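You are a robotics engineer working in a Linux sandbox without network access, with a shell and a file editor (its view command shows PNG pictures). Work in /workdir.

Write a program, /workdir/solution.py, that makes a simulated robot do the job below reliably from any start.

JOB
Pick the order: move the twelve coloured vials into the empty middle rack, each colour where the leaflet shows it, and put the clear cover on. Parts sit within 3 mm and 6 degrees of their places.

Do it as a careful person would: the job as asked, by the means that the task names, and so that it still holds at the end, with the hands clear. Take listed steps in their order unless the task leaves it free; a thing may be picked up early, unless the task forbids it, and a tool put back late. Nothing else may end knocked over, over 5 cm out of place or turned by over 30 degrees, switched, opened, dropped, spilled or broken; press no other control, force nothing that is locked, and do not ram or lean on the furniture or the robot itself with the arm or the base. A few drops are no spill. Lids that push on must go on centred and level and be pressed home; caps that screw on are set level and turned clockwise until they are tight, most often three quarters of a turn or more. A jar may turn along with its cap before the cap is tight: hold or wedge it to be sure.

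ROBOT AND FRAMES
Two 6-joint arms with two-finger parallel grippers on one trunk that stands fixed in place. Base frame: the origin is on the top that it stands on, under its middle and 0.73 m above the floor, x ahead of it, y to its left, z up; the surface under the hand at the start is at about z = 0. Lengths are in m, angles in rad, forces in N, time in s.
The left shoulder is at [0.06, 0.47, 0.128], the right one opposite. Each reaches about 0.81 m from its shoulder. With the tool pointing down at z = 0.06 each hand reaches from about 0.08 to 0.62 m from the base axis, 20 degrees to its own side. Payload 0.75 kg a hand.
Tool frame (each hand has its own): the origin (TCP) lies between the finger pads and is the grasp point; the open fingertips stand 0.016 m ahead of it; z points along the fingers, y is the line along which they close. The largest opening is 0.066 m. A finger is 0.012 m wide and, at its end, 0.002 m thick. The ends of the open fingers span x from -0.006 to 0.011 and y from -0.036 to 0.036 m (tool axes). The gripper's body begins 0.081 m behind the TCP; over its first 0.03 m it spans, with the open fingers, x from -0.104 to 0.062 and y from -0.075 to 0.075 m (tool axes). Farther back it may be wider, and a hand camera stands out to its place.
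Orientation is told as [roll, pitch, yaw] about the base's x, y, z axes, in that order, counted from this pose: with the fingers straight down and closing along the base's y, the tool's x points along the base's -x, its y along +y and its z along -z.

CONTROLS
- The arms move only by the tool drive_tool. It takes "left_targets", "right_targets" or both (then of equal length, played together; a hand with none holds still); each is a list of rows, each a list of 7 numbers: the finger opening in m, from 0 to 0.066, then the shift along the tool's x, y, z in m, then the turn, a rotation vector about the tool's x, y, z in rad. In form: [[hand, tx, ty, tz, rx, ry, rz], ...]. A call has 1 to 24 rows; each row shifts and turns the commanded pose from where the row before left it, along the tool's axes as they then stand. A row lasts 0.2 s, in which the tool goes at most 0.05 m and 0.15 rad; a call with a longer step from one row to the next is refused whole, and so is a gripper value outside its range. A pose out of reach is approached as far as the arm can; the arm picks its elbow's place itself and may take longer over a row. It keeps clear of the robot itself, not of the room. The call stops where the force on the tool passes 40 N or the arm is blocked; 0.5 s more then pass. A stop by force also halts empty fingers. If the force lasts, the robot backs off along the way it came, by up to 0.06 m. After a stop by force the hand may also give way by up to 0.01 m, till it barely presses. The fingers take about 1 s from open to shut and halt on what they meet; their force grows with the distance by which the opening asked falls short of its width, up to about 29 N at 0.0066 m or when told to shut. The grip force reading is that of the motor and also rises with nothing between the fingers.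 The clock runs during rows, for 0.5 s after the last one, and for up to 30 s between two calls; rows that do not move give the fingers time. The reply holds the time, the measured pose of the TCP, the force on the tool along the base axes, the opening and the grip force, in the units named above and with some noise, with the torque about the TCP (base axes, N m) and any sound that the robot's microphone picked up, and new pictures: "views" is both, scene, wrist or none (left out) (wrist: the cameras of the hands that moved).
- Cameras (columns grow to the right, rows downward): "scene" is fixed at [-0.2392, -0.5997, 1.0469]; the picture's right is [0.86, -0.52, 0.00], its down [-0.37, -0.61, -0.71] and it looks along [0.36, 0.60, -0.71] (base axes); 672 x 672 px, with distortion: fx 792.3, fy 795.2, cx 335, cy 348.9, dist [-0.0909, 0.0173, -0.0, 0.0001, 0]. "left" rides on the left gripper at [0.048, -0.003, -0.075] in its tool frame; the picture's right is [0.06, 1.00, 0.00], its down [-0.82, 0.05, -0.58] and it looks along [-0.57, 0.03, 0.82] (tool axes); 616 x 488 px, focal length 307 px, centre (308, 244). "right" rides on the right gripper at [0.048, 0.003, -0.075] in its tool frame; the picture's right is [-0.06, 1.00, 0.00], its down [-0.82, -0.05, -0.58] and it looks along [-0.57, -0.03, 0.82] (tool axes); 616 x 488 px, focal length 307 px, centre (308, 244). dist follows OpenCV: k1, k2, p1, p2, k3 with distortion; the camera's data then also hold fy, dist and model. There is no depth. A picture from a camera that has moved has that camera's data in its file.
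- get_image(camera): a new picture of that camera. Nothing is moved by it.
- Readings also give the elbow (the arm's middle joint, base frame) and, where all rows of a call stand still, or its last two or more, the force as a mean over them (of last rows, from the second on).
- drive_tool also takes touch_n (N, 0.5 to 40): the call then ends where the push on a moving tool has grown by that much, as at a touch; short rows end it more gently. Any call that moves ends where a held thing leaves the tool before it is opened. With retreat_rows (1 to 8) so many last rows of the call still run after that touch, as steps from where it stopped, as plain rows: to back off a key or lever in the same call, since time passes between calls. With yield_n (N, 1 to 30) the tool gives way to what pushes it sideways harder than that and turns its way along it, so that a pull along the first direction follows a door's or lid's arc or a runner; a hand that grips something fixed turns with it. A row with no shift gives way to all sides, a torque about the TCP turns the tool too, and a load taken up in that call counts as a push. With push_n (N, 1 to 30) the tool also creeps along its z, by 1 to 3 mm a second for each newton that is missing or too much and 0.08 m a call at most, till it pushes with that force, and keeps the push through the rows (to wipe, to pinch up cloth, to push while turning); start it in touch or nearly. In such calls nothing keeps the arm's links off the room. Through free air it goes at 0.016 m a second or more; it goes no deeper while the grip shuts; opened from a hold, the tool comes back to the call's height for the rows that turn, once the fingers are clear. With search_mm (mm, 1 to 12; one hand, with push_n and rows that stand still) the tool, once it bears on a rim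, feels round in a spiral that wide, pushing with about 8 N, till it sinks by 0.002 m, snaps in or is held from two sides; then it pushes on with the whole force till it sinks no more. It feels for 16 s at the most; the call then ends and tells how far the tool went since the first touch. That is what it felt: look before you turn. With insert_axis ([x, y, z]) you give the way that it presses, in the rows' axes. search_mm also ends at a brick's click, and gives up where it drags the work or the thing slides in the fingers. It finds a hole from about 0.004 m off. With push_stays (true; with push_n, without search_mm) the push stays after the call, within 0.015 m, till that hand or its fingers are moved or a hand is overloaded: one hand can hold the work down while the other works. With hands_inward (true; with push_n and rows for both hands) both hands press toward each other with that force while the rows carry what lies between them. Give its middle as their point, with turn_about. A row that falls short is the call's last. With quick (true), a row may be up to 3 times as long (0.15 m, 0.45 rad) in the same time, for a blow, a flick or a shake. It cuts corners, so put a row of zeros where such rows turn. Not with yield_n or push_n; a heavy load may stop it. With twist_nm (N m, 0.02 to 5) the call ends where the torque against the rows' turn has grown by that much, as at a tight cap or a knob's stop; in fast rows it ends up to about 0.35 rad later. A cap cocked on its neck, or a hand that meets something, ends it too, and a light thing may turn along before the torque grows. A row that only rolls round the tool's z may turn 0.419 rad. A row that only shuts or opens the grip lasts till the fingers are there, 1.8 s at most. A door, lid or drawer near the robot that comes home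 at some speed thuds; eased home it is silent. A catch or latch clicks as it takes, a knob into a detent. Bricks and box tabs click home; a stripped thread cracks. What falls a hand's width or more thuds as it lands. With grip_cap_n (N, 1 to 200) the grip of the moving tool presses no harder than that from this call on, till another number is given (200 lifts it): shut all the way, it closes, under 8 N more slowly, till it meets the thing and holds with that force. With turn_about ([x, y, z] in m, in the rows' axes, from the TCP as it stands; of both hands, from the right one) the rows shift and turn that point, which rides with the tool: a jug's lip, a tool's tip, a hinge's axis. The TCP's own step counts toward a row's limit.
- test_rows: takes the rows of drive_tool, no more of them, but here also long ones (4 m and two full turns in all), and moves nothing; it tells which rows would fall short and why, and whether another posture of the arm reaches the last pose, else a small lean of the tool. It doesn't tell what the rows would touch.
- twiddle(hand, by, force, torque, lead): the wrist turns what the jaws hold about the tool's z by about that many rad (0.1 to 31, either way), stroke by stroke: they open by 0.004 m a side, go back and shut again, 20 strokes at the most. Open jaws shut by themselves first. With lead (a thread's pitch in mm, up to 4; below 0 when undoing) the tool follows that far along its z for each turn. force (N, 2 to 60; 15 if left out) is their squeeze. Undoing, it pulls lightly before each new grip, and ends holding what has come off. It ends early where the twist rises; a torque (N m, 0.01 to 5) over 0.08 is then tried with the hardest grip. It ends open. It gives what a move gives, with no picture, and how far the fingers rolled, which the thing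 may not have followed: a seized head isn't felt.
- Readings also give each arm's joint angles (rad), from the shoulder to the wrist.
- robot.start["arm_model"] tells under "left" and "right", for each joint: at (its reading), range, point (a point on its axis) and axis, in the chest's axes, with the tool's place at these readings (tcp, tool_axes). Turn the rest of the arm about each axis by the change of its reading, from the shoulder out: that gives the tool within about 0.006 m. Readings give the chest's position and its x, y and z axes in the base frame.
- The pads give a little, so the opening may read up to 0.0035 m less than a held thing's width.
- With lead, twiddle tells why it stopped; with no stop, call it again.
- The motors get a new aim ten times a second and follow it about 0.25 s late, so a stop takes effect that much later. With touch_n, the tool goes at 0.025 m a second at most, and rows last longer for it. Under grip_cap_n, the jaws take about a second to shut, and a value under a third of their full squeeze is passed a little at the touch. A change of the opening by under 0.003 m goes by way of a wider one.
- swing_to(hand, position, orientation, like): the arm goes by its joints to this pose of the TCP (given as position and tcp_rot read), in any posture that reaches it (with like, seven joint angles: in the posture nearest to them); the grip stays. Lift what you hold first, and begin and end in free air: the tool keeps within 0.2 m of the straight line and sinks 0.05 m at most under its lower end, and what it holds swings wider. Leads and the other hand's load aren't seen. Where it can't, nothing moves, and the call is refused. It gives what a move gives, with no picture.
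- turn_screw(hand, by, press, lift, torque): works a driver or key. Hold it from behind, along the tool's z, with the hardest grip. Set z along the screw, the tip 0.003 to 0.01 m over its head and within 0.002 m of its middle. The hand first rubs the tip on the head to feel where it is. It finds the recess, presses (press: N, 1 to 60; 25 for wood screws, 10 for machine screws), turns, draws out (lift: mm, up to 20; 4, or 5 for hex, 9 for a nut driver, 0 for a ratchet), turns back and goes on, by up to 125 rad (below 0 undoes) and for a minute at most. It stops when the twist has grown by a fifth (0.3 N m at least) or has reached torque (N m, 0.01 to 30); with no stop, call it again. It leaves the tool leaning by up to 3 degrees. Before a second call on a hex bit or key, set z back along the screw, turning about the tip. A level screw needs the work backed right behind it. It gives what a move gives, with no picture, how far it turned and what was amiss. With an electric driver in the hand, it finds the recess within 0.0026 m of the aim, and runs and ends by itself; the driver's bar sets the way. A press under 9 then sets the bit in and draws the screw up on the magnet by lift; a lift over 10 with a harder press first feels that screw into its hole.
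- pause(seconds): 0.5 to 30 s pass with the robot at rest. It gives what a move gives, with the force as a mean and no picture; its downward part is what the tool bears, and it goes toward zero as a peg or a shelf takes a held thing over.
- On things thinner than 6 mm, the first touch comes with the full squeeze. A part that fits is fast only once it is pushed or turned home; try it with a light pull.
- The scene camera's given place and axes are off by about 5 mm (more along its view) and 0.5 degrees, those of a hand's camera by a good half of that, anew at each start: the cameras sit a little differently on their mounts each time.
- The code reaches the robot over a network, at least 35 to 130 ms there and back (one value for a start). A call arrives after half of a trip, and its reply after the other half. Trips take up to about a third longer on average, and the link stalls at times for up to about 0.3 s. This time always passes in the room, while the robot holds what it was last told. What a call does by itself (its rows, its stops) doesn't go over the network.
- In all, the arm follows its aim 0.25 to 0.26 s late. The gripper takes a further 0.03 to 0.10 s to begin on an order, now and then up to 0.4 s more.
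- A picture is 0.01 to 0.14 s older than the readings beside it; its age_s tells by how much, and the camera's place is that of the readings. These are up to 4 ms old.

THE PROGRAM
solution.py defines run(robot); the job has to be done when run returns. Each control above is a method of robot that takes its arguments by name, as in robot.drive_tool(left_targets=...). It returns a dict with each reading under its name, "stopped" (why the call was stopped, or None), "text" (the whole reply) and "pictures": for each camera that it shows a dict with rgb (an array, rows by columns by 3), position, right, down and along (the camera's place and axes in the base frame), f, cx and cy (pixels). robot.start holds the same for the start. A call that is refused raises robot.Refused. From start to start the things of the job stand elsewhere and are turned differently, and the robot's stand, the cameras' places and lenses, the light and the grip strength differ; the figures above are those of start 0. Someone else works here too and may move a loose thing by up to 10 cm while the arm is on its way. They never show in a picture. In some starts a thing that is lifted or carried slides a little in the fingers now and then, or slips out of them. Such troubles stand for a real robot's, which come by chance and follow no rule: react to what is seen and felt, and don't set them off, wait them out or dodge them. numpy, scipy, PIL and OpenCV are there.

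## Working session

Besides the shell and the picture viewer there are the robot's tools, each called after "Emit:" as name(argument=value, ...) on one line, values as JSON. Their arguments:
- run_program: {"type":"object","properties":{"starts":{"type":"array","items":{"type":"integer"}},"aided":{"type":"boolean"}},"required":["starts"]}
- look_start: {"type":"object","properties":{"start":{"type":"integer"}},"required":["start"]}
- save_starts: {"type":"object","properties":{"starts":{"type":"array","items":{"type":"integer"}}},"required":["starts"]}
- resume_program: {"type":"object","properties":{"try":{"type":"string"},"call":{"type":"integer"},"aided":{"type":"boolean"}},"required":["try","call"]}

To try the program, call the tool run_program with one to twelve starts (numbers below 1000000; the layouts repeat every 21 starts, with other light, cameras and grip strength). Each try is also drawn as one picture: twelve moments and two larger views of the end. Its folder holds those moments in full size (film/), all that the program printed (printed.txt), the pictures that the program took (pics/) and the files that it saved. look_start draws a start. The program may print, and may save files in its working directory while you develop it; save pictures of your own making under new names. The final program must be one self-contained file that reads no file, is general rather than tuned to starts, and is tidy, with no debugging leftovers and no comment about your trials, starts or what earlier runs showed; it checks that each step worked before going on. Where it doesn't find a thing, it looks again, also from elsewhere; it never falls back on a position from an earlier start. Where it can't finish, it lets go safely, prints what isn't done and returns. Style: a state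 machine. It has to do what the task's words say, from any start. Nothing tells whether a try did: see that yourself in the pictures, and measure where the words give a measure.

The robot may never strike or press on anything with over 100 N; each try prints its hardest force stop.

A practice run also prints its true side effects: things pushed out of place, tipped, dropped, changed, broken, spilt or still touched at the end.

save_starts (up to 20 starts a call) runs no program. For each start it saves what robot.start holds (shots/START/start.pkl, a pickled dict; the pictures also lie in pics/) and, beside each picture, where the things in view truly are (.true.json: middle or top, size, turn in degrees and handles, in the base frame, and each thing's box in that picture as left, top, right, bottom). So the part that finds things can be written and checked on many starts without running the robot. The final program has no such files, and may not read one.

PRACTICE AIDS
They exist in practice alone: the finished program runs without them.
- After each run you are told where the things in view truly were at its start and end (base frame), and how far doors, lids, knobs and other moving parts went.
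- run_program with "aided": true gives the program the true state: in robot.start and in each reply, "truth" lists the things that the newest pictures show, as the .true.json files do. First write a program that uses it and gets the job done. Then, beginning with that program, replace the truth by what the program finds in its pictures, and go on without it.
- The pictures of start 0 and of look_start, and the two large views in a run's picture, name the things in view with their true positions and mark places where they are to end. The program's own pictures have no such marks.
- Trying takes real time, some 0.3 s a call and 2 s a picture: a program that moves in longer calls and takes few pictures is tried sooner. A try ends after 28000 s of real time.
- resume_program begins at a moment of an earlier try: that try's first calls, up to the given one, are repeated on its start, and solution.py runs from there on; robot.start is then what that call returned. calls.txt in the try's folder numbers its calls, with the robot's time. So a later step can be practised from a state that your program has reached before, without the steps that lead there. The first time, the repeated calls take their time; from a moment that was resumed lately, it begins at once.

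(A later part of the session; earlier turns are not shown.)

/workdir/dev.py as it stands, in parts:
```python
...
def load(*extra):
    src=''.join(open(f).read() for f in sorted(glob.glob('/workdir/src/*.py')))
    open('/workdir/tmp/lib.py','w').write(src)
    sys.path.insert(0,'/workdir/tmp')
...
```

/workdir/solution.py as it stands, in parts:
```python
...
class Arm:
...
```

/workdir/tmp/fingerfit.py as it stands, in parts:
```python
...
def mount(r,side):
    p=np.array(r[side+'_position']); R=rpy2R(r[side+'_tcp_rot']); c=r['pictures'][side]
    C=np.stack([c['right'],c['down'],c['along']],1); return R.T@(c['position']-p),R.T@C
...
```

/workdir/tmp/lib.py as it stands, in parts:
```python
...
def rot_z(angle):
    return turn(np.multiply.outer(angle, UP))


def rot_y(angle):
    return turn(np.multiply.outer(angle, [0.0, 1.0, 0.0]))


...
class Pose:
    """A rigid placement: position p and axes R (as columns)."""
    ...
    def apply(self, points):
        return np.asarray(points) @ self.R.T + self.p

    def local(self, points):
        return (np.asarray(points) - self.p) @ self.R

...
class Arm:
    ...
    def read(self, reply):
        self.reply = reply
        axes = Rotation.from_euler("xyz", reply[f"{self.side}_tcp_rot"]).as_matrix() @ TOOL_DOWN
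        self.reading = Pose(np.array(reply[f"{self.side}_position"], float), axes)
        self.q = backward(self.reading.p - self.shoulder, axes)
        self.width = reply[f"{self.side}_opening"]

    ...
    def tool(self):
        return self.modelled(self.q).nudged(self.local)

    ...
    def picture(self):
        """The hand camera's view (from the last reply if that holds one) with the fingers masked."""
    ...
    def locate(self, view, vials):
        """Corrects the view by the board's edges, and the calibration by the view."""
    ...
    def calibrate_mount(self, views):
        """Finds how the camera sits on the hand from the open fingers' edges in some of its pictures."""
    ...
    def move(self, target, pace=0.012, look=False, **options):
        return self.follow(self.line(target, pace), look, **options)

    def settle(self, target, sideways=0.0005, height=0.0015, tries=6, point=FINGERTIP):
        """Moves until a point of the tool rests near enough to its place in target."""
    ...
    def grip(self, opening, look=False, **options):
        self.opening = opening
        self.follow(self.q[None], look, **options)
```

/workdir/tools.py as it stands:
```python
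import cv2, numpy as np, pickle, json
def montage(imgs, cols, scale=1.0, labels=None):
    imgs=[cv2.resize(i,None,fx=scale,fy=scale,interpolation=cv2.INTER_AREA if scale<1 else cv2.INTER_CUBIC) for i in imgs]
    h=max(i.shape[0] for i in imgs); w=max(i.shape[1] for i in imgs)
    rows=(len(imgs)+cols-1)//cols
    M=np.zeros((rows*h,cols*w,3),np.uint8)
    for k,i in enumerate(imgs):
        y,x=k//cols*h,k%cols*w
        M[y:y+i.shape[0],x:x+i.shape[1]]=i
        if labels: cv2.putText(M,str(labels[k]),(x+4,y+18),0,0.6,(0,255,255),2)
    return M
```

View /workdir/start0/pics/000_scene.png

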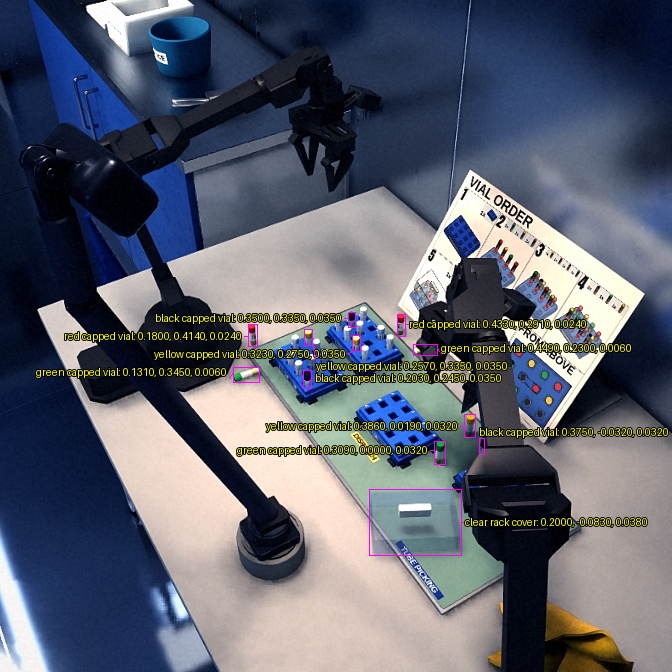

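View /workdir/start0/pics/000_right.png

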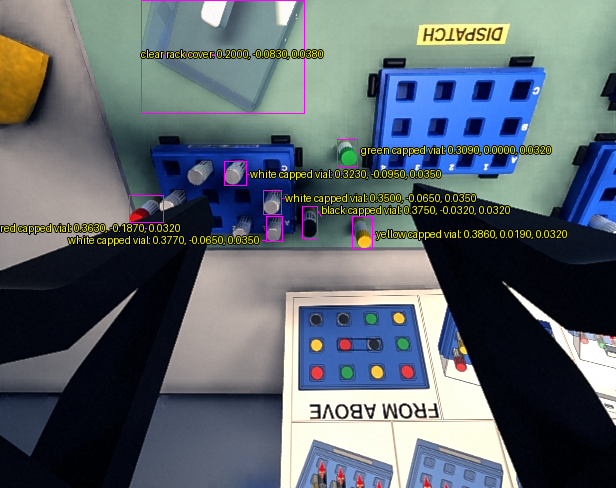

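```bash
cd /workdir && cat > build.py <<'EOF'
import glob,sys
src=''.join(open(f).read() for f in sorted(glob.glob('/workdir/src/*.py')))
for f in sys.argv[1:]: src+='\n\n'+open(f).read()
open('/workdir/solution.py','w').write(src)
compile(src,'solution.py','exec')
print(len(src.splitlines()),'lines')
EOF
cat > exp/h.py <<'EOF'
import pickle, json, time, traceback
LOG=[]; OUT=open('out.txt','w')
np.set_printoptions(precision=2,suppress=True,linewidth=200)
def say(*a):
    print(*a,file=OUT,flush=True)
def tool_axes(yaw,tilt):
    return rot_z(yaw)@rot_y(-tilt)@TOOL_DOWN
def tip_pose(tip,yaw,tilt,point=FINGERTIP):
    R=tool_axes(yaw,tilt); return Pose(np.array(tip,float)-R@point,R)
def things(r):
    t=r.get('truth') or []
    return t['things'] if isinstance(t,dict) else t
def shot(A,tag,locate=True):
    r=A.reply
    if not (r.get('pictures') and A.side in r['pictures']):
        g=A.robot.get_image(camera=A.side); r=dict(r); r['pictures']=g['pictures']; r['truth']=g.get('truth'); A.reply=r
    v=A.picture(); ok=A.locate(v,[]) if locate else None
    say(tag,A.side,'t',r.get('time'),'loc',ok,getattr(v,'innovation',np.zeros(6))*1000,'tip',A.tool.apply(FINGERTIP)*1000,'w',A.width,r.get(A.side+'_grip_force'),'F',r.get(A.side+'_wrist_force'))
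    LOG.append(dict(tag=tag,side=A.side,pic=r['pictures'][A.side],p=v.pose.p,R=v.pose.R,free=np.packbits(v.free),tool=(A.tool.p,A.tool.R),mount=(A.mount.p,A.mount.R),width=A.width,truth=things(r),ok=ok,q=A.q))
    v.truth=things(r)
    return v
def nearest(v,p,name='vial'):
    c=[t for t in v.truth if name in t['name']]
    if not c: return None
    return min(c,key=lambda t:np.linalg.norm(np.array(t['centre'])-BOARD-p))
def dump():
    pickle.dump(dict(log=LOG,board=BOARD),open('log.pkl','wb'))
def board_true(st):
    T=json.load(open(f'/workdir/shots/{st%21}/pics/000_scene.true.json'))['things']
    b=[t['centre'] for t in T if t['name'].startswith('black') and abs(t['centre'][2]-0.035)<0.001]
    b=max(b,key=lambda c:c[0]); return np.array([b[0]-0.06,b[1]-0.245,0])
def go(A,pose,pace=0.04,look=False,**k):
    s=A.move(pose,pace,look,**k)
    if s: say('STOP',s,A.reply.get('text'))
    return s
def over(A,pose,z=0.13,look=False):
    t=A.tool
    if t.p[2]<z-0.005: go(A,Pose(np.r_[t.p[:2],z],t.R),0.025)
    go(A,Pose(np.r_[pose.p[:2],max(z,pose.p[2])],pose.R),look=look and pose.p[2]>=z)
    if pose.p[2]<z: go(A,pose,0.02,look)
def survey(A,poses):
    views=[]
    for p,yaw,tilt in poses:
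        go(A,tip_pose(p,yaw,tilt),look=True); views.append(shot(A,'survey',False))
    say('mount',A.calibrate_mount(views),A.mount.p*1000)
    for v,l in zip(views,LOG[-len(views):]):
        say('loc',A.locate(v,[]),getattr(v,'innovation',np.zeros(6))*1000); l['p'],l['R']=v.pose.p,v.pose.R
EOF
cat > exp/e4.py <<'EOF'
BOARD=board_true(0)
def pick(A,xy,top,yaw,tilt,depth,cap=None):
    P=lambda z:tip_pose([xy[0],xy[1],z],yaw,tilt)
    A.opening=0.026
    over(A,P(top+0.03),look=True); shot(A,'hover')
    go(A,P(top+0.006),0.012,look=True); shot(A,'near')
    say('settle',A.settle(P(top+0.004)))
    go(A,P(top-depth),0.006); say('settle',A.settle(P(top-depth)))
    v=shot(A,'down'); say(nearest(v,np.r_[xy,top-.024]))
    A.grip(0.0,look=True,**({'grip_cap_n':cap} if cap else {})); v=shot(A,'shut'); say(nearest(v,np.r_[xy,top-.024]))
    hold=A.tool.local([xy[0],xy[1],top-0.048]); say('foot in hand',hold*1000)
    go(A,P(top+0.04),0.01,look=True); v=shot(A,'lift'); t=nearest(v,A.tool.p); say(t, A.tool.local(np.array(t['centre'])-BOARD)*1000)
    return hold
def place(A,hold,well,yaw,tilt):
    P=lambda z:tip_pose([*WELLS[well],z],yaw,tilt,hold)
    over(A,P(0.066),look=True); shot(A,'above')
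    go(A,P(0.042),0.012,look=True); shot(A,'low')
    say('settle',A.settle(P(0.037),point=hold)); v=shot(A,'aligned'); say(nearest(v,A.tool.p),WELLS[well]+BOARD[:2])
    go(A,P(0.014),0.004,look=True); v=shot(A,'in'); say(nearest(v,A.tool.p))
    A.grip(0.022,look=True); v=shot(A,'released'); say(nearest(v,A.tool.p))
    go(A,P(0.06),0.012,look=True); v=shot(A,'up'); say(nearest(v,np.r_[WELLS[well],.035]))
def run(robot):
    L,R=Arm(robot,'left'),Arm(robot,'right')
    L.base=R.base=Pose(-BOARD,np.eye(3))
    try:
        survey(R,[([0.0,-0.12,0.2],0.3,0),([-0.1,-0.15,0.18],0.6,-0.1),([-0.06,-0.3,0.18],1.0,0),([-0.03,-0.05,0.15],0.9,0.15)])
        go(R,tip_pose([-0.04,-0.42,0.2],0.5,0))
        survey(L,[([0.0,0.25,0.2],-0.3,0),([-0.1,0.2,0.18],-0.6,-0.1),([-0.06,0.3,0.18],-1.0,0),([-0.03,0.05,0.15],-0.9,0.15)])
        h=pick(L,np.array([0.323,0.275])-BOARD[:2],0.059,-0.7,0,0.011); place(L,h,1,-0.9,0)
        h=pick(L,np.array([0.433,0.291])-BOARD[:2],0.048,-0.4,0,0.018,cap=10); place(L,h,0,-0.9,0)
        over(L,tip_pose([-0.03,0.25,0.15],-0.7,0))
        h=pick(R,np.array([0.363,-0.187])-BOARD[:2],0.056,0.7,0.45,0.013); place(R,h,3,1.05,0.45)
        # cover
        c=np.array([0.2,-0.083])-BOARD[:2]; yaw=np.radians(-29)
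        P=lambda z:tip_pose([*c,z],yaw,0)
        R.opening=0.04
        over(R,P(0.15),look=True); shot(R,'cover0')
        over(R,P(0.1),look=True); shot(R,'cover1')
        go(R,P(0.075),0.01,look=True); shot(R,'cover2'); R.settle(P(0.07)); go(R,P(0.057),0.005); R.settle(P(0.057)); shot(R,'cover3')
        R.grip(0,look=True); v=shot(R,'cover shut'); say(nearest(v,R.tool.p,'cover'))
        go(R,P(0.13),0.01,look=True); v=shot(R,'cover lift'); say(nearest(v,R.tool.p,'cover'))
        go(R,P(0.058),0.01,look=True); v=shot(R,'cover down'); say(nearest(v,R.tool.p,'cover'))
        R.grip(0.04); go(R,P(0.13),0.01,look=True); v=shot(R,'cover left'); say(nearest(v,R.tool.p,'cover'))
    except Exception: say(traceback.format_exc())
    finally: dump()
EOF
python3 build.py exp/h.py exp/e4.py
```

```text
655 lines
```

Emit:
run_program(starts=[0], aided=true)

```text
start 0: the program ran to its end; ended at 18 s after 9 calls; force stops 0; side effects: none; picture: runs/006_start0/film.png
truly, at the start (base frame, m): red capped vial middle [0.433, 0.291, 0.024], turned -55.0 degrees; black capped vial middle [0.35, 0.335, 0.035], turned -76.0 degrees; green capped vial middle [0.449, 0.23, 0.006], turned 87.0 degrees; yellow capped vial middle [0.323, 0.275, 0.035], turned -68.0 degrees; yellow capped vial middle [0.257, 0.335, 0.035], turned -139.0 degrees; green capped vial middle [0.131, 0.345, 0.006], turned -92.0 degrees; red capped vial middle [0.18, 0.414, 0.024], turned 42.0 degrees; black capped vial middle [0.203, 0.245, 0.035], turned -88.0 degrees; black capped vial middle [0.375, -0.032, 0.032], turned -75.0 degrees; red capped vial middle [0.363, -0.187, 0.032], turned 175.0 degrees; green capped vial middle [0.309, 0.0, 0.032], turned 124.0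 degrees; yellow capped vial middle [0.386, 0.019, 0.032], turned 111.0 degrees; clear rack cover middle [0.2, -0.083, 0.038], turned -29.0 degrees; white capped vial middle [0.35, -0.065, 0.035], turned -94.0 degrees; white capped vial middle [0.323, -0.095, 0.035], turned -132.0 degrees; white capped vial middle [0.377, -0.065, 0.035], turned -35.0 degrees
truly, at the end (base frame, m): red capped vial middle [0.433, 0.291, 0.024], turned -55.0 degrees; green capped vial middle [0.449, 0.23, 0.006], turned 87.0 degrees; yellow capped vial middle [0.257, 0.335, 0.035], turned -139.0 degrees; green capped vial middle [0.131, 0.345, 0.006], turned -92.0 degrees; red capped vial middle [0.18, 0.414, 0.024], turned 42.0 degrees; black capped vial middle [0.203, 0.245, 0.035], turned -88.0 degrees; black capped vial middle [0.375, -0.032, 0.032], turned -75.0 degrees; red capped vial middle [0.363, -0.187, 0.032], turned 175.0 degrees; green capped vial middle [0.309, 0.0, 0.032], turned 124.0 degrees; yellow capped vial middle [0.386, 0.019, 0.032], turned 111.0 degrees; clear rack cover middle [0.2, -0.083, 0.038], turned -29.0 degrees; twelve well dispatch rack middle [0.29, 0.09, 0.021], turned -90.0 degrees; white capped vial middle [0.23, 0.245, 0.035], turned -64.0 degrees; picking board middle [0.29, 0.09, 0.007], turned -90.0 degrees; white capped vial middle [0.323, 0.245, 0.035], turned -81.0 degrees; white capped vial middle [0.257, 0.275, 0.035], turned -66.0 degrees
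```

```bash
cd /workdir && cat runs/006_start0/out.txt; cat runs/006_start0/calls.txt
```

```text
survey right t 1.6 loc None [0. 0. 0. 0. 0. 0.] tip [  -0.86 -118.96  195.71] w 0.066 0.1 F [4.4, 11.1, 3.7]
survey right t 3.2 loc None [0. 0. 0. 0. 0. 0.] tip [ -97.93 -152.05  180.91] w 0.066 0.0 F [3.6, 10.1, 3.4]
survey right t 5.3 loc None [0. 0. 0. 0. 0. 0.] tip [ -60.91 -297.09  182.96] w 0.066 0.1 F [2.9, 5.3, 2.0]
survey right t 7.7 loc None [0. 0. 0. 0. 0. 0.] tip [-27.87 -55.45 146.7 ] w 0.066 0.0 F [-4.1, -8.7, -2.2]
mount True [ 50.13   2.55 -74.13]
loc True [ 1.42 -8.36  1.25  9.36 81.42 43.3 ]
loc True [-0.6   0.37 -0.34 -1.59  2.32 -2.22]
loc True [-0.68 -0.12  0.43  1.18  0.61 -0.62]
loc True [ 0.74 -0.26 -0.84 -3.05  0.98 -0.6 ]
survey left t 12.1 loc None [0. 0. 0. 0. 0. 0.] tip [  2.75 250.13 197.48] w 0.066 0.2 F [5.9, -3.4, 2.1]
survey left t 13.7 loc None [0. 0. 0. 0. 0. 0.] tip [-100.7   199.7   182.51] w 0.066 0.1 F [3.8, -4.2, 2.9]
survey left t 15.8 loc None [0. 0. 0. 0. 0. 0.] tip [-62.23 298.94 183.37] w 0.066 0.0 F [4.1, -2.2, 3.8]
survey left t 18.0 loc None [0. 0. 0. 0. 0. 0.] tip [-25.87  52.76 139.92] w 0.066 0.0 F [-3.9, 5.2, -1.3]
mount True [ 45.98  -3.22 -71.36]
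loc True [ -2.52  -3.68  -0.89 -31.55   3.57  66.1 ]
loc True [-0.74  1.71 -0.    3.87  2.11  0.03]
loc True [ 0.29  0.27 -0.1  -3.22 -0.62 -1.25]
loc True [ 1.63  0.86 -0.28  3.61 -0.94  0.25]
Traceback (most recent call last):
  File "solution.py", line 639, in run
    h=pick(L,np.array([0.323,0.275])-BOARD[:2],0.059,-0.7,0,0.011); place(L,h,1,-0.9,0)
  File "solution.py", line 615, in pick
    over(A,P(top+0.03),look=True); shot(A,'hover')
    ~~~~^^^^^^^^^^^^^^^^^^^^^^^^^
  File "solution.py", line 600, in over
    go(A,Pose(np.r_[pose.p[:2],max(z,pose.p[2])],pose.R),look=look and pose.p[2]>=z)
    ~~^^^^^^^^^^^^^^^^^^^^^^^^^^^^^^^^^^^^^^^^^^^^^^^^^^^^^^^^^^^^^^^^^^^^^^^^^^^^^^
  File "solution.py", line 594, in go
    s=A.move(pose,pace,look,**k)
  File "solution.py", line 544, in move
    return self.follow(self.line(target, pace), look, **options)
           ~~~~~~~~~~~^^^^^^^^^^^^^^^^^^^^^^^^^^^^^^^^^^^^^^^^^^
  File "solution.py", line 517, in follow
    rows += [[float(self.opening)] + [0.0] * 6] * look
            ~~~~~~~~~~~~~~~~~~~~~~~~~~~~~~~~~~~~^~~~~~
TypeError: can't multiply sequence by non-int of type 'numpy.bool'

1 1.6 s drive_tool
2 3.2 s drive_tool
3 5.3 s drive_tool
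4 7.7 s drive_tool
5 10.5 s drive_tool
6 12.1 s drive_tool
7 13.7 s drive_tool
8 15.8 s drive_tool
9 18.0 s drive_tool
```

```bash
cd /workdir && sed -i 's/look=look and pose.p\[2\]>=z/look=bool(look and pose.p[2]>=z)/' exp/h.py && python3 build.py exp/h.py exp/e4.py
```

```text
655 lines
```

Emit:
run_program(starts=[0], aided=true)

```text
start 0: the program ran to its end; ended at 149 s after 123 calls; force stops 0; side effects: none; picture: runs/007_start0/film.png
truly, at the start (base frame, m): red capped vial middle [0.433, 0.291, 0.024], turned -55.0 degrees; black capped vial middle [0.35, 0.335, 0.035], turned -76.0 degrees; green capped vial middle [0.449, 0.23, 0.006], turned 87.0 degrees; yellow capped vial middle [0.323, 0.275, 0.035], turned -68.0 degrees; yellow capped vial middle [0.257, 0.335, 0.035], turned -139.0 degrees; green capped vial middle [0.131, 0.345, 0.006], turned -92.0 degrees; red capped vial middle [0.18, 0.414, 0.024], turned 42.0 degrees; black capped vial middle [0.203, 0.245, 0.035], turned -88.0 degrees; black capped vial middle [0.375, -0.032, 0.032], turned -75.0 degrees; red capped vial middle [0.363, -0.187, 0.032], turned 175.0 degrees; green capped vial middle [0.309, 0.0, 0.032], turned 124.0 degrees; yellow capped vial middle [0.386, 0.019, 0.032], turned 111.0 degrees; clear rack cover middle [0.2, -0.083, 0.038], turned -29.0 degrees; white capped vial middle [0.35, -0.065, 0.035], turned -94.0 degrees; white capped vial middle [0.323, -0.095, 0.035], turned -132.0 degrees; white capped vial middle [0.377, -0.065, 0.035], turned -35.0 degrees
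truly, at the end (base frame, m): red capped vial middle [0.317, 0.134, 0.035], turned -78.0 degrees; black capped vial middle [0.35, 0.336, 0.035], turned -76.0 degrees; green capped vial middle [0.449, 0.23, 0.006], turned 87.0 degrees; yellow capped vial middle [0.317, 0.104, 0.035], turned -82.0 degrees; yellow capped vial middle [0.257, 0.335, 0.035], turned -139.0 degrees; green capped vial middle [0.131, 0.345, 0.006], turned -92.0 degrees; red capped vial middle [0.18, 0.414, 0.024], turned 42.0 degrees; black capped vial middle [0.203, 0.245, 0.035], turned -88.0 degrees; red capped vial middle [0.317, 0.044, 0.035], turned -164.0 degrees; green capped vial middle [0.309, 0.0, 0.032], turned 124.0 degrees; yellow capped vial middle [0.386, 0.019, 0.032], turned 111.0 degrees; clear rack cover middle [0.203, -0.081, 0.038], turned -29.0 degrees; white capped vial middle [0.257, 0.305, 0.035], turned -99.0 degrees; white capped vial middle [0.23, 0.335, 0.035], turned -101.0 degrees; white capped vial middle [0.323, 0.336, 0.035], turned -153.0 degrees; white capped vial middle [0.257, 0.275, 0.035], turned -66.0 degrees
```

```bash
cd /workdir && tail -n +19 runs/007_start0/out.txt | sed "s/'size': \[[^]]*\], //; s/, 'box': \[[^]]*\]//; s/ capped vial//"
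```

```text
hover left t 20.7 loc True [ 0.19  0.5   0.29  1.53 -0.63 -1.15] tip [ 28.74 184.77  89.79] w 0.026 0.1 F [1.8, 0.0, 3.8]
near left t 22.2 loc True [ 0.01  0.24 -0.18  0.55 -0.51 -0.3 ] tip [ 31.27 185.48  62.9 ] w 0.026 0.1 F [0.6, -0.9, 3.4]
settle False
settle False
down left t 33.5 loc True [ 0.09  0.12  0.11  0.19 -0.7   0.23] tip [ 33.93 184.03  48.32] w 0.026 0.0 F [-0.6, 0.9, 0.9]
{'name': 'yellow', 'centre': [0.323, 0.275, 0.035], 'yaw': -68.0, 'tilt': 0, 'foot_top_z': [0.011, 0.059]}
shut left t 34.9 loc True [ 0.04  0.12 -0.03  0.74 -0.44 -0.44] tip [ 34.1  184.08  48.32] w 0.012 28.7 F [-2.1, 0.8, 0.4]
{'name': 'yellow', 'centre': [0.323, 0.275, 0.035], 'yaw': -69.0, 'tilt': 0, 'foot_top_z': [0.011, 0.059]}
foot in hand [ 4.89 -0.08 53.31]
lift left t 37.0 loc True [ 0.03 -0.16  0.02 -0.24 -0.29 -1.12] tip [ 32.84 184.92  98.37] w 0.012 28.8 F [-0.7, 0.1, -4.2]
{'name': 'yellow', 'centre': [0.322, 0.276, 0.085], 'yaw': -69.0, 'tilt': 0, 'foot_top_z': [0.061, 0.109]} [ 4.64  0.28 29.37]
above left t 40.5 loc True [-0.46  0.14 -0.1   0.4  -1.91 -0.6 ] tip [ 28.4   12.1  105.43] w 0.012 29.0 F [-0.1, 1.8, 1.6]
low left t 42.0 loc True [-0.11  0.02 -0.1  -0.26 -3.6   0.45] tip [29.23 12.14 77.21] w 0.012 29.0 F [0.8, -1.2, 3.2]
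settle False
aligned left t 47.1 loc True [-0.24 -0.04 -0.1  -0.25 -2.98  0.23] tip [28.94 12.5  74.13] w 0.012 29.3 F [-0.4, 1.0, -0.9]
{'name': 'yellow', 'centre': [0.318, 0.104, 0.061], 'yaw': -80.0, 'tilt': 0, 'foot_top_z': [0.037, 0.085]} [0.32 0.11]
in left t 49.3 loc True [ 0.04  0.15  0.14  0.13 -1.34  0.42] tip [29.73 11.72 50.92] w 0.012 29.2 F [0.8, -2.2, 4.8]
{'name': 'yellow', 'centre': [0.318, 0.104, 0.038], 'yaw': -82.0, 'tilt': 5, 'foot_top_z': [0.013, 0.063]}
released left t 50.6 loc True [ 0.08  0.2   0.07  0.43 -1.26  0.5 ] tip [29.19 12.52 47.82] w 0.022 0.0 F [-0.7, 0.3, 0.9]
{'name': 'yellow', 'centre': [0.317, 0.105, 0.035], 'yaw': -81.0, 'tilt': 0, 'foot_top_z': [0.011, 0.059]}
up left t 52.5 loc True [-0.31  0.    0.06  0.21 -2.06 -0.42] tip [27.07 15.17 88.5 ] w 0.022 0.1 F [-0.9, -0.5, -5.0]
{'name': 'yellow', 'centre': [0.317, 0.105, 0.035], 'yaw': -81.0, 'tilt': 0, 'foot_top_z': [0.011, 0.059]}
hover left t 57.0 loc True [ 0.33 -0.15 -0.16 -0.08 -0.25  0.81] tip [146.02 200.85  80.66] w 0.026 0.1 F [0.9, -0.4, 2.6]
near left t 58.5 loc True [ 0.39 -0.96  0.12 -0.41  0.71  2.21] tip [142.92 201.77  54.88] w 0.026 0.0 F [0.7, -0.7, 3.4]
settle True
settle False
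down left t 69.2 loc True [ 0.22 -0.39 -0.15  0.45  0.55  1.89] tip [142.83 199.48  31.25] w 0.026 0.0 F [-0.4, 0.0, -0.2]
{'name': 'red', 'centre': [0.433, 0.291, 0.024], 'yaw': -55.0, 'tilt': 0, 'foot_top_z': [0.0, 0.048]}
shut left t 71.4 loc True [ 0.15 -0.43 -0.11  0.14  0.75  2.3 ] tip [142.8  199.28  31.25] w 0.0126 8.2 F [0.1, 0.0, 0.0]
{'name': 'red', 'centre': [0.433, 0.291, 0.024], 'yaw': -55.0, 'tilt': 1, 'foot_top_z': [0.0, 0.048]}
foot in hand [ 3.89  1.77 47.24]
lift left t 73.5 loc True [-0.01 -0.4   0.08 -0.52  0.35  1.04] tip [140.17 200.64  87.49] w 0.0126 7.8 F [-0.3, 0.7, -4.9]
{'name': 'red', 'centre': [0.43, 0.292, 0.08], 'yaw': -54.0, 'tilt': 2, 'foot_top_z': [0.056, 0.104]} [ 3.98  1.18 23.49]
above left t 77.6 loc True [-0.31 -0.04  0.07 -0.03 -2.09 -1.11] tip [ 27.23  42.28 100.51] w 0.0126 8.5 F [-0.2, -2.0, 2.8]
low left t 79.1 loc True [ 0.03 -0.07 -0.28 -1.88 -2.48 -1.27] tip [26.42 43.69 74.72] w 0.0126 8.2 F [0.6, -1.2, 3.4]
settle False
aligned left t 84.1 loc True [-0.3  -0.04 -0.17 -1.64 -2.25 -1.81] tip [25.08 44.1  67.54] w 0.0126 8.6 F [-2.7, 1.9, -3.8]
{'name': 'red', 'centre': [0.316, 0.134, 0.06], 'yaw': -83.0, 'tilt': 2, 'foot_top_z': [0.036, 0.085]} [0.32 0.14]
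in left t 86.3 loc True [-0.1   0.89 -0.31  1.16 -3.11  0.92] tip [27.98 42.58 48.14] w 0.0126 7.8 F [-0.2, -0.3, 3.2]
{'name': 'red', 'centre': [0.318, 0.133, 0.041], 'yaw': -84.0, 'tilt': 5, 'foot_top_z': [0.016, 0.066]}
released left t 87.5 loc True [ 0.01  0.83 -0.18  1.11 -1.79  0.27] tip [28.61 41.71 46.51] w 0.0216 0.0 F [1.8, -1.6, 2.5]
{'name': 'red', 'centre': [0.317, 0.134, 0.035], 'yaw': -78.0, 'tilt': 0, 'foot_top_z': [0.011, 0.059]}
up left t 89.2 loc True [-0.41  0.15 -0.41 -0.86 -1.43 -2.03] tip [22.19 46.45 84.66] w 0.0216 0.0 F [0.4, -1.0, -5.0]
{'name': 'red', 'centre': [0.317, 0.134, 0.035], 'yaw': -78.0, 'tilt': 0, 'foot_top_z': [0.011, 0.059]}
hover right t 95.2 loc True [-0.02 -0.13  0.62  0.37 -1.33 -1.53] tip [  71.7  -276.71   85.08] w 0.026 0.0 F [-0.7, 0.7, 3.7]
near right t 96.5 loc True [ 0.26 -0.21  0.14 -0.72 -0.16 -1.11] tip [  72.83 -277.91   62.82] w 0.026 0.0 F [0.3, 0.9, 2.8]
settle False
settle False
down right t 107.8 loc True [ 0.04 -0.16 -0.08 -0.16  0.07 -0.32] tip [  74.43 -277.71   44.33] w 0.026 0.1 F [1.7, 1.4, -1.4]
{'name': 'red', 'centre': [0.363, -0.187, 0.032], 'yaw': 175.0, 'tilt': 0, 'foot_top_z': [0.008, 0.056]}
shut right t 109.4 loc True [-0.12 -0.21  0.1  -0.64  0.98  2.84] tip [  73.5  -277.46   44.39] w 0.012 29.3 F [2.5, 3.1, -0.1]
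{'name': 'red', 'centre': [0.363, -0.188, 0.032], 'yaw': 176.0, 'tilt': 1, 'foot_top_z': [0.008, 0.057]}
foot in hand [19.27  0.81 48.69]
lift right t 111.5 loc True [-0.18  0.21 -0.03  0.18  0.66 -0.76] tip [  73.04 -277.33   95.96] w 0.012 29.3 F [1.6, 0.3, -4.5]
{'name': 'red', 'centre': [0.363, -0.188, 0.084], 'yaw': 175.0, 'tilt': 1, 'foot_top_z': [0.06, 0.108]} [ 8.89 -0.49 26.58]
above right t 115.2 loc True [-0.17  0.81  0.3  -2.03 -4.53  0.52] tip [ 30.4  -43.65 106.69] w 0.012 29.1 F [-0.4, -0.1, 3.3]
low right t 116.7 loc True [-0.05  0.34 -0.34  0.65 -3.86  1.24] tip [ 28.12 -45.9   77.25] w 0.012 28.6 F [0.2, 1.2, 2.5]
settle False
aligned right t 121.7 loc True [-0.24  0.35 -0.41 -0.52 -3.61  0.53] tip [ 27.74 -45.56  71.53] w 0.012 28.8 F [2.1, 4.9, -0.1]
{'name': 'red', 'centre': [0.317, 0.043, 0.06], 'yaw': -164.0, 'tilt': 1, 'foot_top_z': [0.036, 0.084]} [0.32 0.05]
in right t 123.9 loc True [ 0.46  0.43 -0.17 -1.19 -3.43  0.24] tip [ 27.17 -44.38  51.01] w 0.012 28.9 F [0.3, 1.7, 2.2]
{'name': 'red', 'centre': [0.317, 0.044, 0.039], 'yaw': -165.0, 'tilt': 1, 'foot_top_z': [0.015, 0.064]}
released right t 125.2 loc True [ 0.16  0.19 -0.12 -0.99 -2.59 -0.04] tip [ 26.98 -45.9   47.55] w 0.022 0.1 F [-0.7, 0.9, 1.5]
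{'name': 'red', 'centre': [0.317, 0.044, 0.035], 'yaw': -164.0, 'tilt': 0, 'foot_top_z': [0.011, 0.059]}
up right t 127.1 loc True [-0.31  0.43 -0.23  0.38 -1.45  1.47] tip [ 26.72 -49.04  85.28] w 0.022 0.0 F [-0.5, 1.8, -4.0]
{'name': 'red', 'centre': [0.317, 0.044, 0.035], 'yaw': -164.0, 'tilt': 0, 'foot_top_z': [0.011, 0.059]}
cover0 right t 133.2 loc True [-0.01  0.01  0.28  0.65  0.67 -0.03] tip [ -89.68 -173.38  156.59] w 0.04 0.1 F [3.5, 8.5, 0.8]
cover1 right t 135.3 loc True [-0.28 -0.25  0.07  0.48  0.57 -0.83] tip [ -89.35 -173.71   99.13] w 0.04 0.1 F [0.3, -0.3, 3.5]
cover2 right t 136.9 loc True [-0.04 -0.39  0.15 -1.3  -0.82 -0.63] tip [ -88.79 -174.2    71.39] w 0.04 0.0 F [-0.4, 1.7, 2.1]
cover3 right t 139.1 loc True [-0.39 -0.36 -0.18 -0.38  0.29 -0.87] tip [ -90.3  -173.43   55.86] w 0.04 0.1 F [-0.3, 0.7, 2.7]
cover shut right t 140.9 loc True [ 0.31 -0.39 -0.13 -0.59 -0.19 -0.27] tip [ -90.6  -173.12   54.69] w 0.0111 29.5 F [-0.4, 0.9, 5.2]
{'name': 'clear rack cover', 'centre': [0.2, -0.083, 0.038], 'yaw': -29.0, 'tilt': 0, 'foot_top_z': [0.008, 0.067]}
cover lift right t 143.4 loc True [0.13 0.01 0.07 0.39 0.16 0.05] tip [ -90.82 -174.78  121.87] w 0.0111 29.3 F [0.5, 1.2, -4.4]
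{'name': 'clear rack cover', 'centre': [0.2, -0.085, 0.104], 'yaw': -29.0, 'tilt': 0, 'foot_top_z': [0.074, 0.134]}
cover down right t 145.7 loc True [ 0.19 -0.02  0.1   0.58 -0.7   0.1 ] tip [ -87.93 -170.63   61.72] w 0.0111 29.3 F [-0.4, 1.5, 1.6]
{'name': 'clear rack cover', 'centre': [0.203, -0.08, 0.045], 'yaw': -29.0, 'tilt': 1, 'foot_top_z': [0.014, 0.075]}
cover left right t 149.2 loc True [-0.28  0.05  0.13  1.94  2.12 -1.19] tip [ -91.8  -174.36  126.65] w 0.04 0.1 F [-0.2, 1.4, -3.7]
{'name': 'clear rack cover', 'centre': [0.203, -0.081, 0.038], 'yaw': -29.0, 'tilt': 0, 'foot_top_z': [0.008, 0.067]}
```

```bash
cd /workdir && cat > tmp/show.py <<'EOF'
import sys; sys.path.insert(0,'/workdir')
from tools import *
D=pickle.load(open(sys.argv[1]+'/log.pkl','rb'))['log']
idx=eval(sys.argv[2]); cols=int(sys.argv[3]) if len(sys.argv)>3 else 3; sc=float(sys.argv[4]) if len(sys.argv)>4 else 1
crop=eval(sys.argv[5]) if len(sys.argv)>5 else (0,0,1000,1000)
cv2.imwrite('/workdir/tmp/a.png',montage([np.ascontiguousarray(np.asarray(D[i]['pic']['rgb'])[crop[1]:crop[3],crop[0]:crop[2],::-1]) for i in idx],cols,sc,[f"{i} {D[i]['tag']}" for i in idx]))
EOF
python3 tmp/show.py runs/007_start0 "[8,9,10,11,12,14,15,16,17]" 3 0.9
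```

```text
(no output)
```

View /workdir/tmp/a.png

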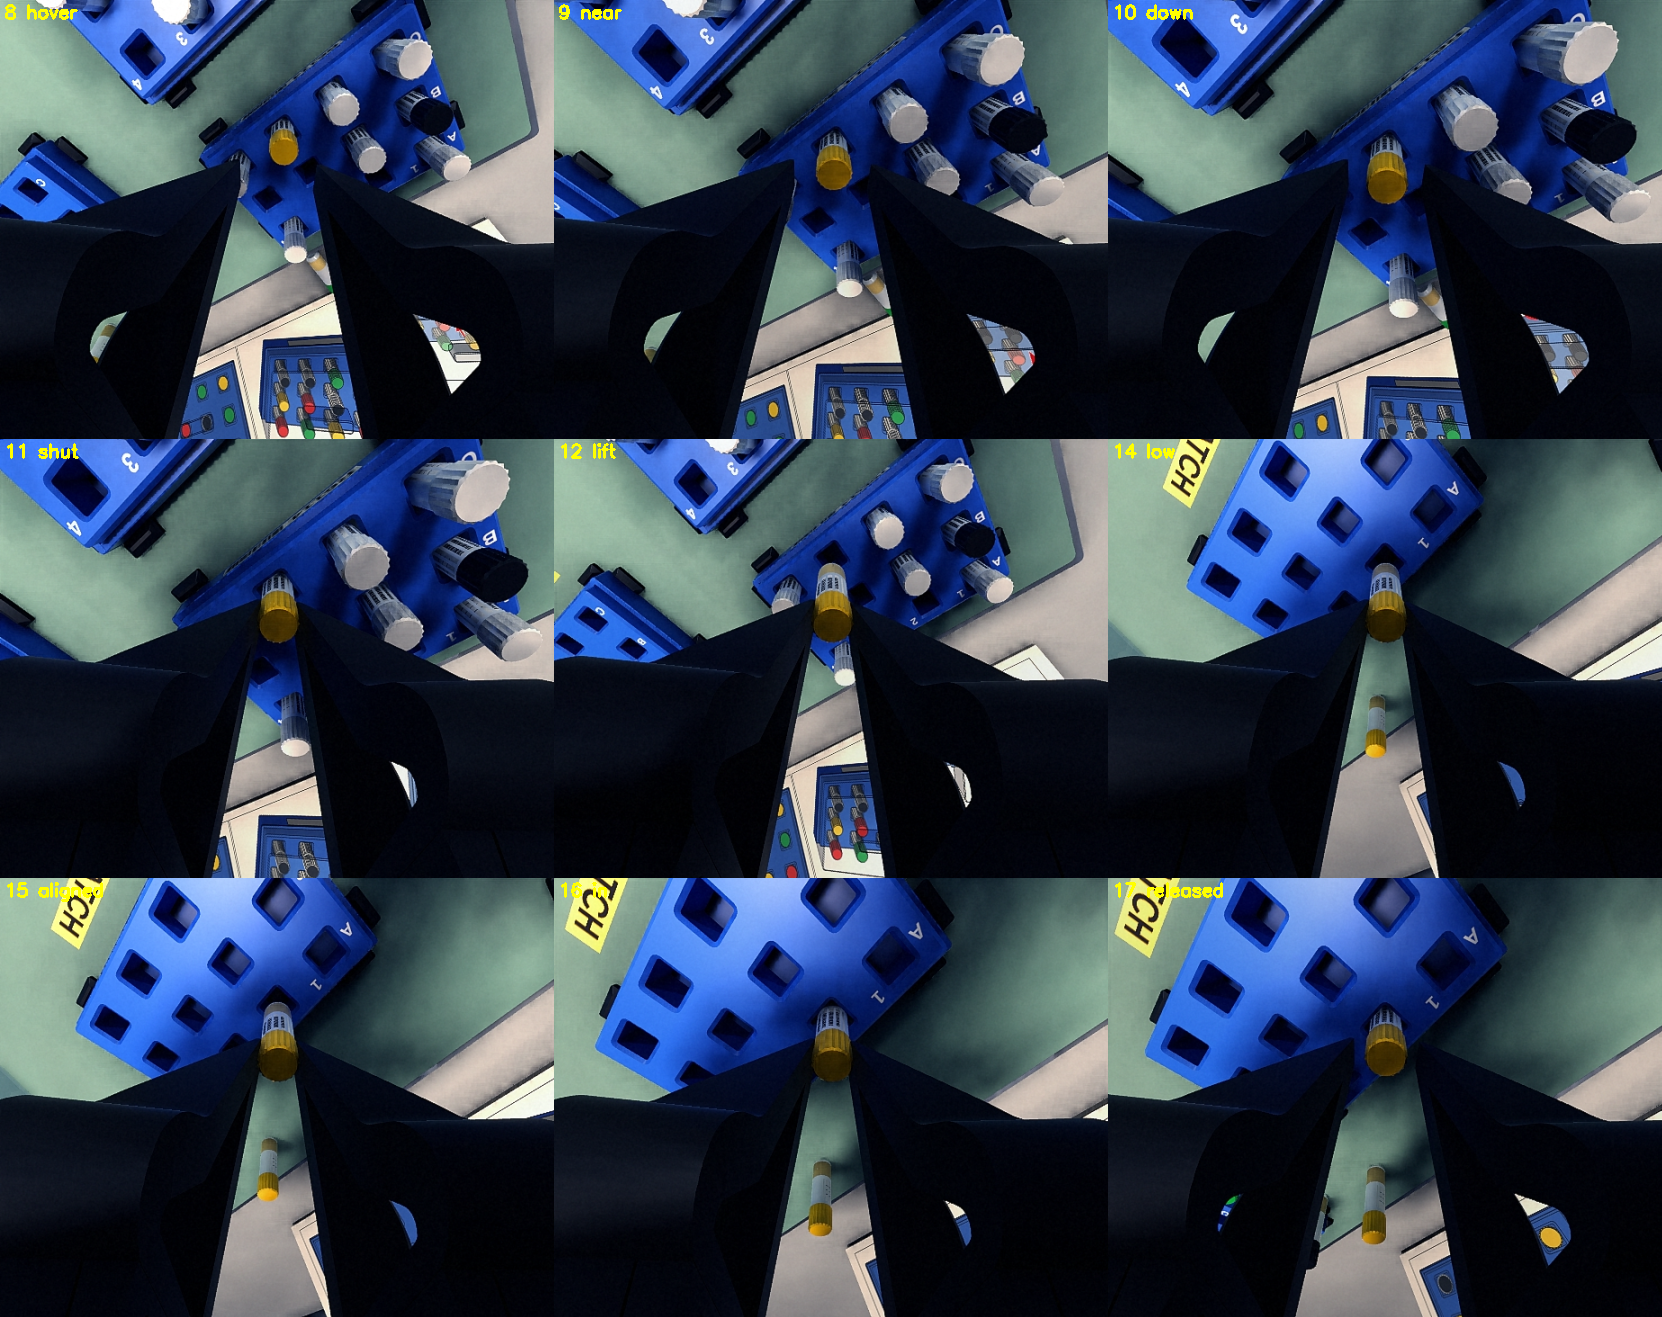

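```bash
cd /workdir && cat tmp/lag.py && python3 tmp/lag.py | head -150
```

```text
import sys,glob; sys.path.insert(0,'exp')
from base import *; from kin import *
np.set_printoptions(precision=1,suppress=True,linewidth=250)
d=pickle.load(open(sorted(glob.glob('runs/*'))[-1]+'/log.pkl','rb'))
G={}
for l in d['log'][1:]:
    s=l['side']; r=l['r']
    qc=ik(s,l['cp'],l['cR']); q=ik(s,np.array(r[s+'_position']),rpy2R(r[s+'_tcp_rot']))
    G.setdefault(l['tag'],[]).append(np.r_[qc,q,np.array(r[s+'_position'])-l['cp']])
q0=G['lag0'][0][:6]
for j in (0,1,2,4):
    X=np.array(G['j%d'%j]); print('joint',j); print(' cmd',np.round((X[:,j]-q0[j])*1000).astype(int))
    for i in range(6): print('  q%d'%i,np.round((X[:,6+i]-q0[i])*1000).astype(int))
for t in('z1','z4','z10','touch','hold'):
    X=np.array(G[t]); print(t)
    for i in range(3): print('  ','xyz'[i],X[:,12+i]*1000)Traceback (most recent call last):
  File "/workdir/tmp/lag.py", line 7, in <module>
    s=l['side']; r=l['r']
                   ~^^^^^
KeyError: 'r'
```

```bash
cd /workdir && sed -i "s#sorted(glob.glob('runs/\*'))\[-1\]#'runs/005_start3'#" tmp/lag.py && python3 tmp/lag.py | head -150
```

```text
joint 0
 cmd [ 2  4  6  8 10 12 14 16 18 20 22 24 22 20 18 16 14 12 10  8  6  4  2  0]
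  q0 [ 0  0  1  3  5  7  8 10 13 17 17 21 21 21 20 18 16 13 12 10  6  4  3 -1]
  q1 [-10  -9  -7  -8  -8  -7  -7  -7  -4  -2  -3  -2  -2  -2  -1  -1  -1   1   3   1   1   1   1   1]
  q2 [-5 -2 -3 -1  0  0  0  0  2 -1  0  0  0 -1 -2 -2 -3 -5 -7 -5 -5 -6 -5 -5]
  q3 [-2  1 -1 -1 -1  1  2  3  2  1  2  1  1  1  2  1  1  3  2  3  4  4  4  5]
  q4 [ 5  2  3  2  1 -4 -3 -3 -1  1  0  0 -1  0  3  3  3  4  6  4  4  4  4  4]
  q5 [-3 -4 -2 -1  1 -1 -2 -2 -1 -1 -2  1  1  2  1 -2 -1 -2 -2 -2 -7 -7 -6 -6]
joint 1
 cmd [ 4  8 12 16 20 24 28 32 36 40 44 48 44 40 36 32 28 24 20 16 12  8  4  0]
  q0 [-2 -2 -2 -3 -3 -2 -2 -2 -2 -2 -2 -2 -2 -1 -1 -1 -2 -2 -1 -1 -1 -1 -2 -1]
  q1 [ 1  4  5  7 12 17 20 28 31 31 40 42 42 43 42 42 41 41 42 40 32 29 22 21]
  q2 [-4 -4 -3 -5 -4 -4 -2  1 -3 -1 -1 -1 -1 -3 -1 -1  0  0 -2 -3 -4 -1  0 -1]
  q3 [6 4 4 3 4 3 2 2 3 3 3 3 3 1 3 3 4 4 3 3 2 3 3 3]
  q4 [-1  0  0  3  1 -1 -4 -1  2 -4  3  1  1  4  0  0 -2 -2  1 -1  2  0  0  3]
  q5 [-7 -6 -6  0  0  0  0  1  1  1  0  1  1  4 -5 -5 -6 -6 -5 -5 -4 -5 -5 -5]
joint 2
 cmd [ 4  8 12 16 20 24 28 32 36 40 44 48 44 40 36 32 28 24 20 16 12  8  4  0]
  q0 [-2 -1 -1 -2 -1 -1 -1 -1 -1 -1 -1 -1 -1 -1 -1 -1 -1 -1 -1 -2 -1 -1 -1 -1]
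  q1 [17 16 15 15 15 14 14 14 14 11 12 13 13 13 11 11 11 11 13 11 12 12 10 11]
  q2 [ 1  6  6 11 15 19 21 30 30 40 39 43 42 42 33 29 27 25 17 13  4  4  4  1]
  q3 [4 3 2 3 2 3 3 3 3 2 3 3 3 3 2 3 4 3 4 4 3 2 2 3]
  q4 [ 2 -1  5  3  0  0 -1 -3 -2 -5 -2 -2  2  2  7  5  5  3  6  7  8  6  4  4]
  q5 [-5 -5 -5 -7 -3 -5 -5 -6 -6 -5 -5 -5 -4 -6 -5 -5 -5 -5 -5 -5 -4 -4 -4 -4]
joint 4
 cmd [ 4  8 12 16 20 24 28 32 36 40 44 48 44 40 36 32 28 24 20 16 12  8  4  0]
  q0 [-1 -1  0 -1 -1 -1 -2 -2 -2 -1 -1 -1 -1 -2 -1 -2 -1 -1 -1 -2 -1 -1 -1 -1]
  q1 [11 10 10  9 10  9 10  9  9  8  8  9  8  9  9  8  9  9  7  8  9  9  9  7]
  q2 [ 0  0  0  1  0  0 -1  0  0  0  1 -1  0 -1 -2 -1 -3 -3 -1 -2 -4 -4 -4 -2]
  q3 [3 2 2 2 4 4 6 3 3 4 3 4 6 6 4 5 4 4 4 5 5 5 4 4]
  q4 [ 5 10 10 10 20 21 22 30 30 39 39 50 46 47 46 44 32 31 26 22 19 18 16  0]
  q5 [-4 -3 -3 -3 -4 -4 -5 -6 -6 -5 -3 -3 -4 -4 -3 -4 -5 -6 -4 -4 -4 -4 -5 -4]
z1
   x [-0.3  0.5  0.8  0.4 -0.3  1.1  0.5  0.7  0.9  0.8 -1.  -0.1  1.   0.8  0.6]
   y [ 0.7 -1.4 -1.4 -0.7  0.  -1.  -0.1 -0.3 -0.8 -0.8  2.8  1.4 -0.4 -0.5 -0.6]
   z [-12.7  -1.8   1.    1.9   4.1  -9.6  -5.3  -1.4   3.2   6.2 -12.   -2.8   2.9   6.2   5.6]
z4
   x [ 0.1  0.8  1.4  0.9  1.  -0.4  0.6  1.1  0.7  0.8  0.4  1.2  0.9  1.1  0.8]
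   y [ 1.   0.  -1.1 -0.8 -1.1  1.3 -0.6 -1.  -0.7 -1.2  0.1 -1.6 -0.7 -1.5 -1.3]
   z [-11.   -3.    1.    2.9   4.7 -13.4  -3.4   0.7   3.1   4.5 -10.9  -2.4  -1.2   2.7   3.8]
z10
   x [0.3 0.9 0.7 0.6 0.6 0.3 0.8 1.4 0.9 0.7 0.4 1.5 1.2 1.1 1.2]
   y [ 0.3 -1.  -0.8 -1.3 -1.   0.2 -0.9 -2.2 -1.2 -1.3 -0.1 -2.1 -2.2 -1.8 -2.1]
   z [-12.6  -4.5  -2.5   0.8   2.8 -12.5  -4.9   0.4   0.8   2.7 -13.4  -4.3  -1.9  -0.1   1. ]
touch
   x [-0.2 -0.2 -0.2 -0.1 -0.3 -0.7  0.4  0.5  0.3  0.8]
   y [ 0.8 -0.8 -1.1 -1.3 -1.2  0.3 -1.6 -1.8 -1.9 -2.7]
   z [-16.1  -9.1  -5.6  -1.6   2.2 -14.6  -5.4  -2.5   0.6   1.9]
hold
   x [ 0.5  1.2  1.5  0.2  0.5 -0.1  1.1  0.7  0.5  0.2]
   y [-1.6 -2.5 -2.8 -1.6 -2.1 -0.2 -2.2 -1.7 -1.3 -1.2]
   z [-14.3  -7.   -3.2  -3.5   0.8 -16.5  -7.6  -5.5  -3.    0. ]
```

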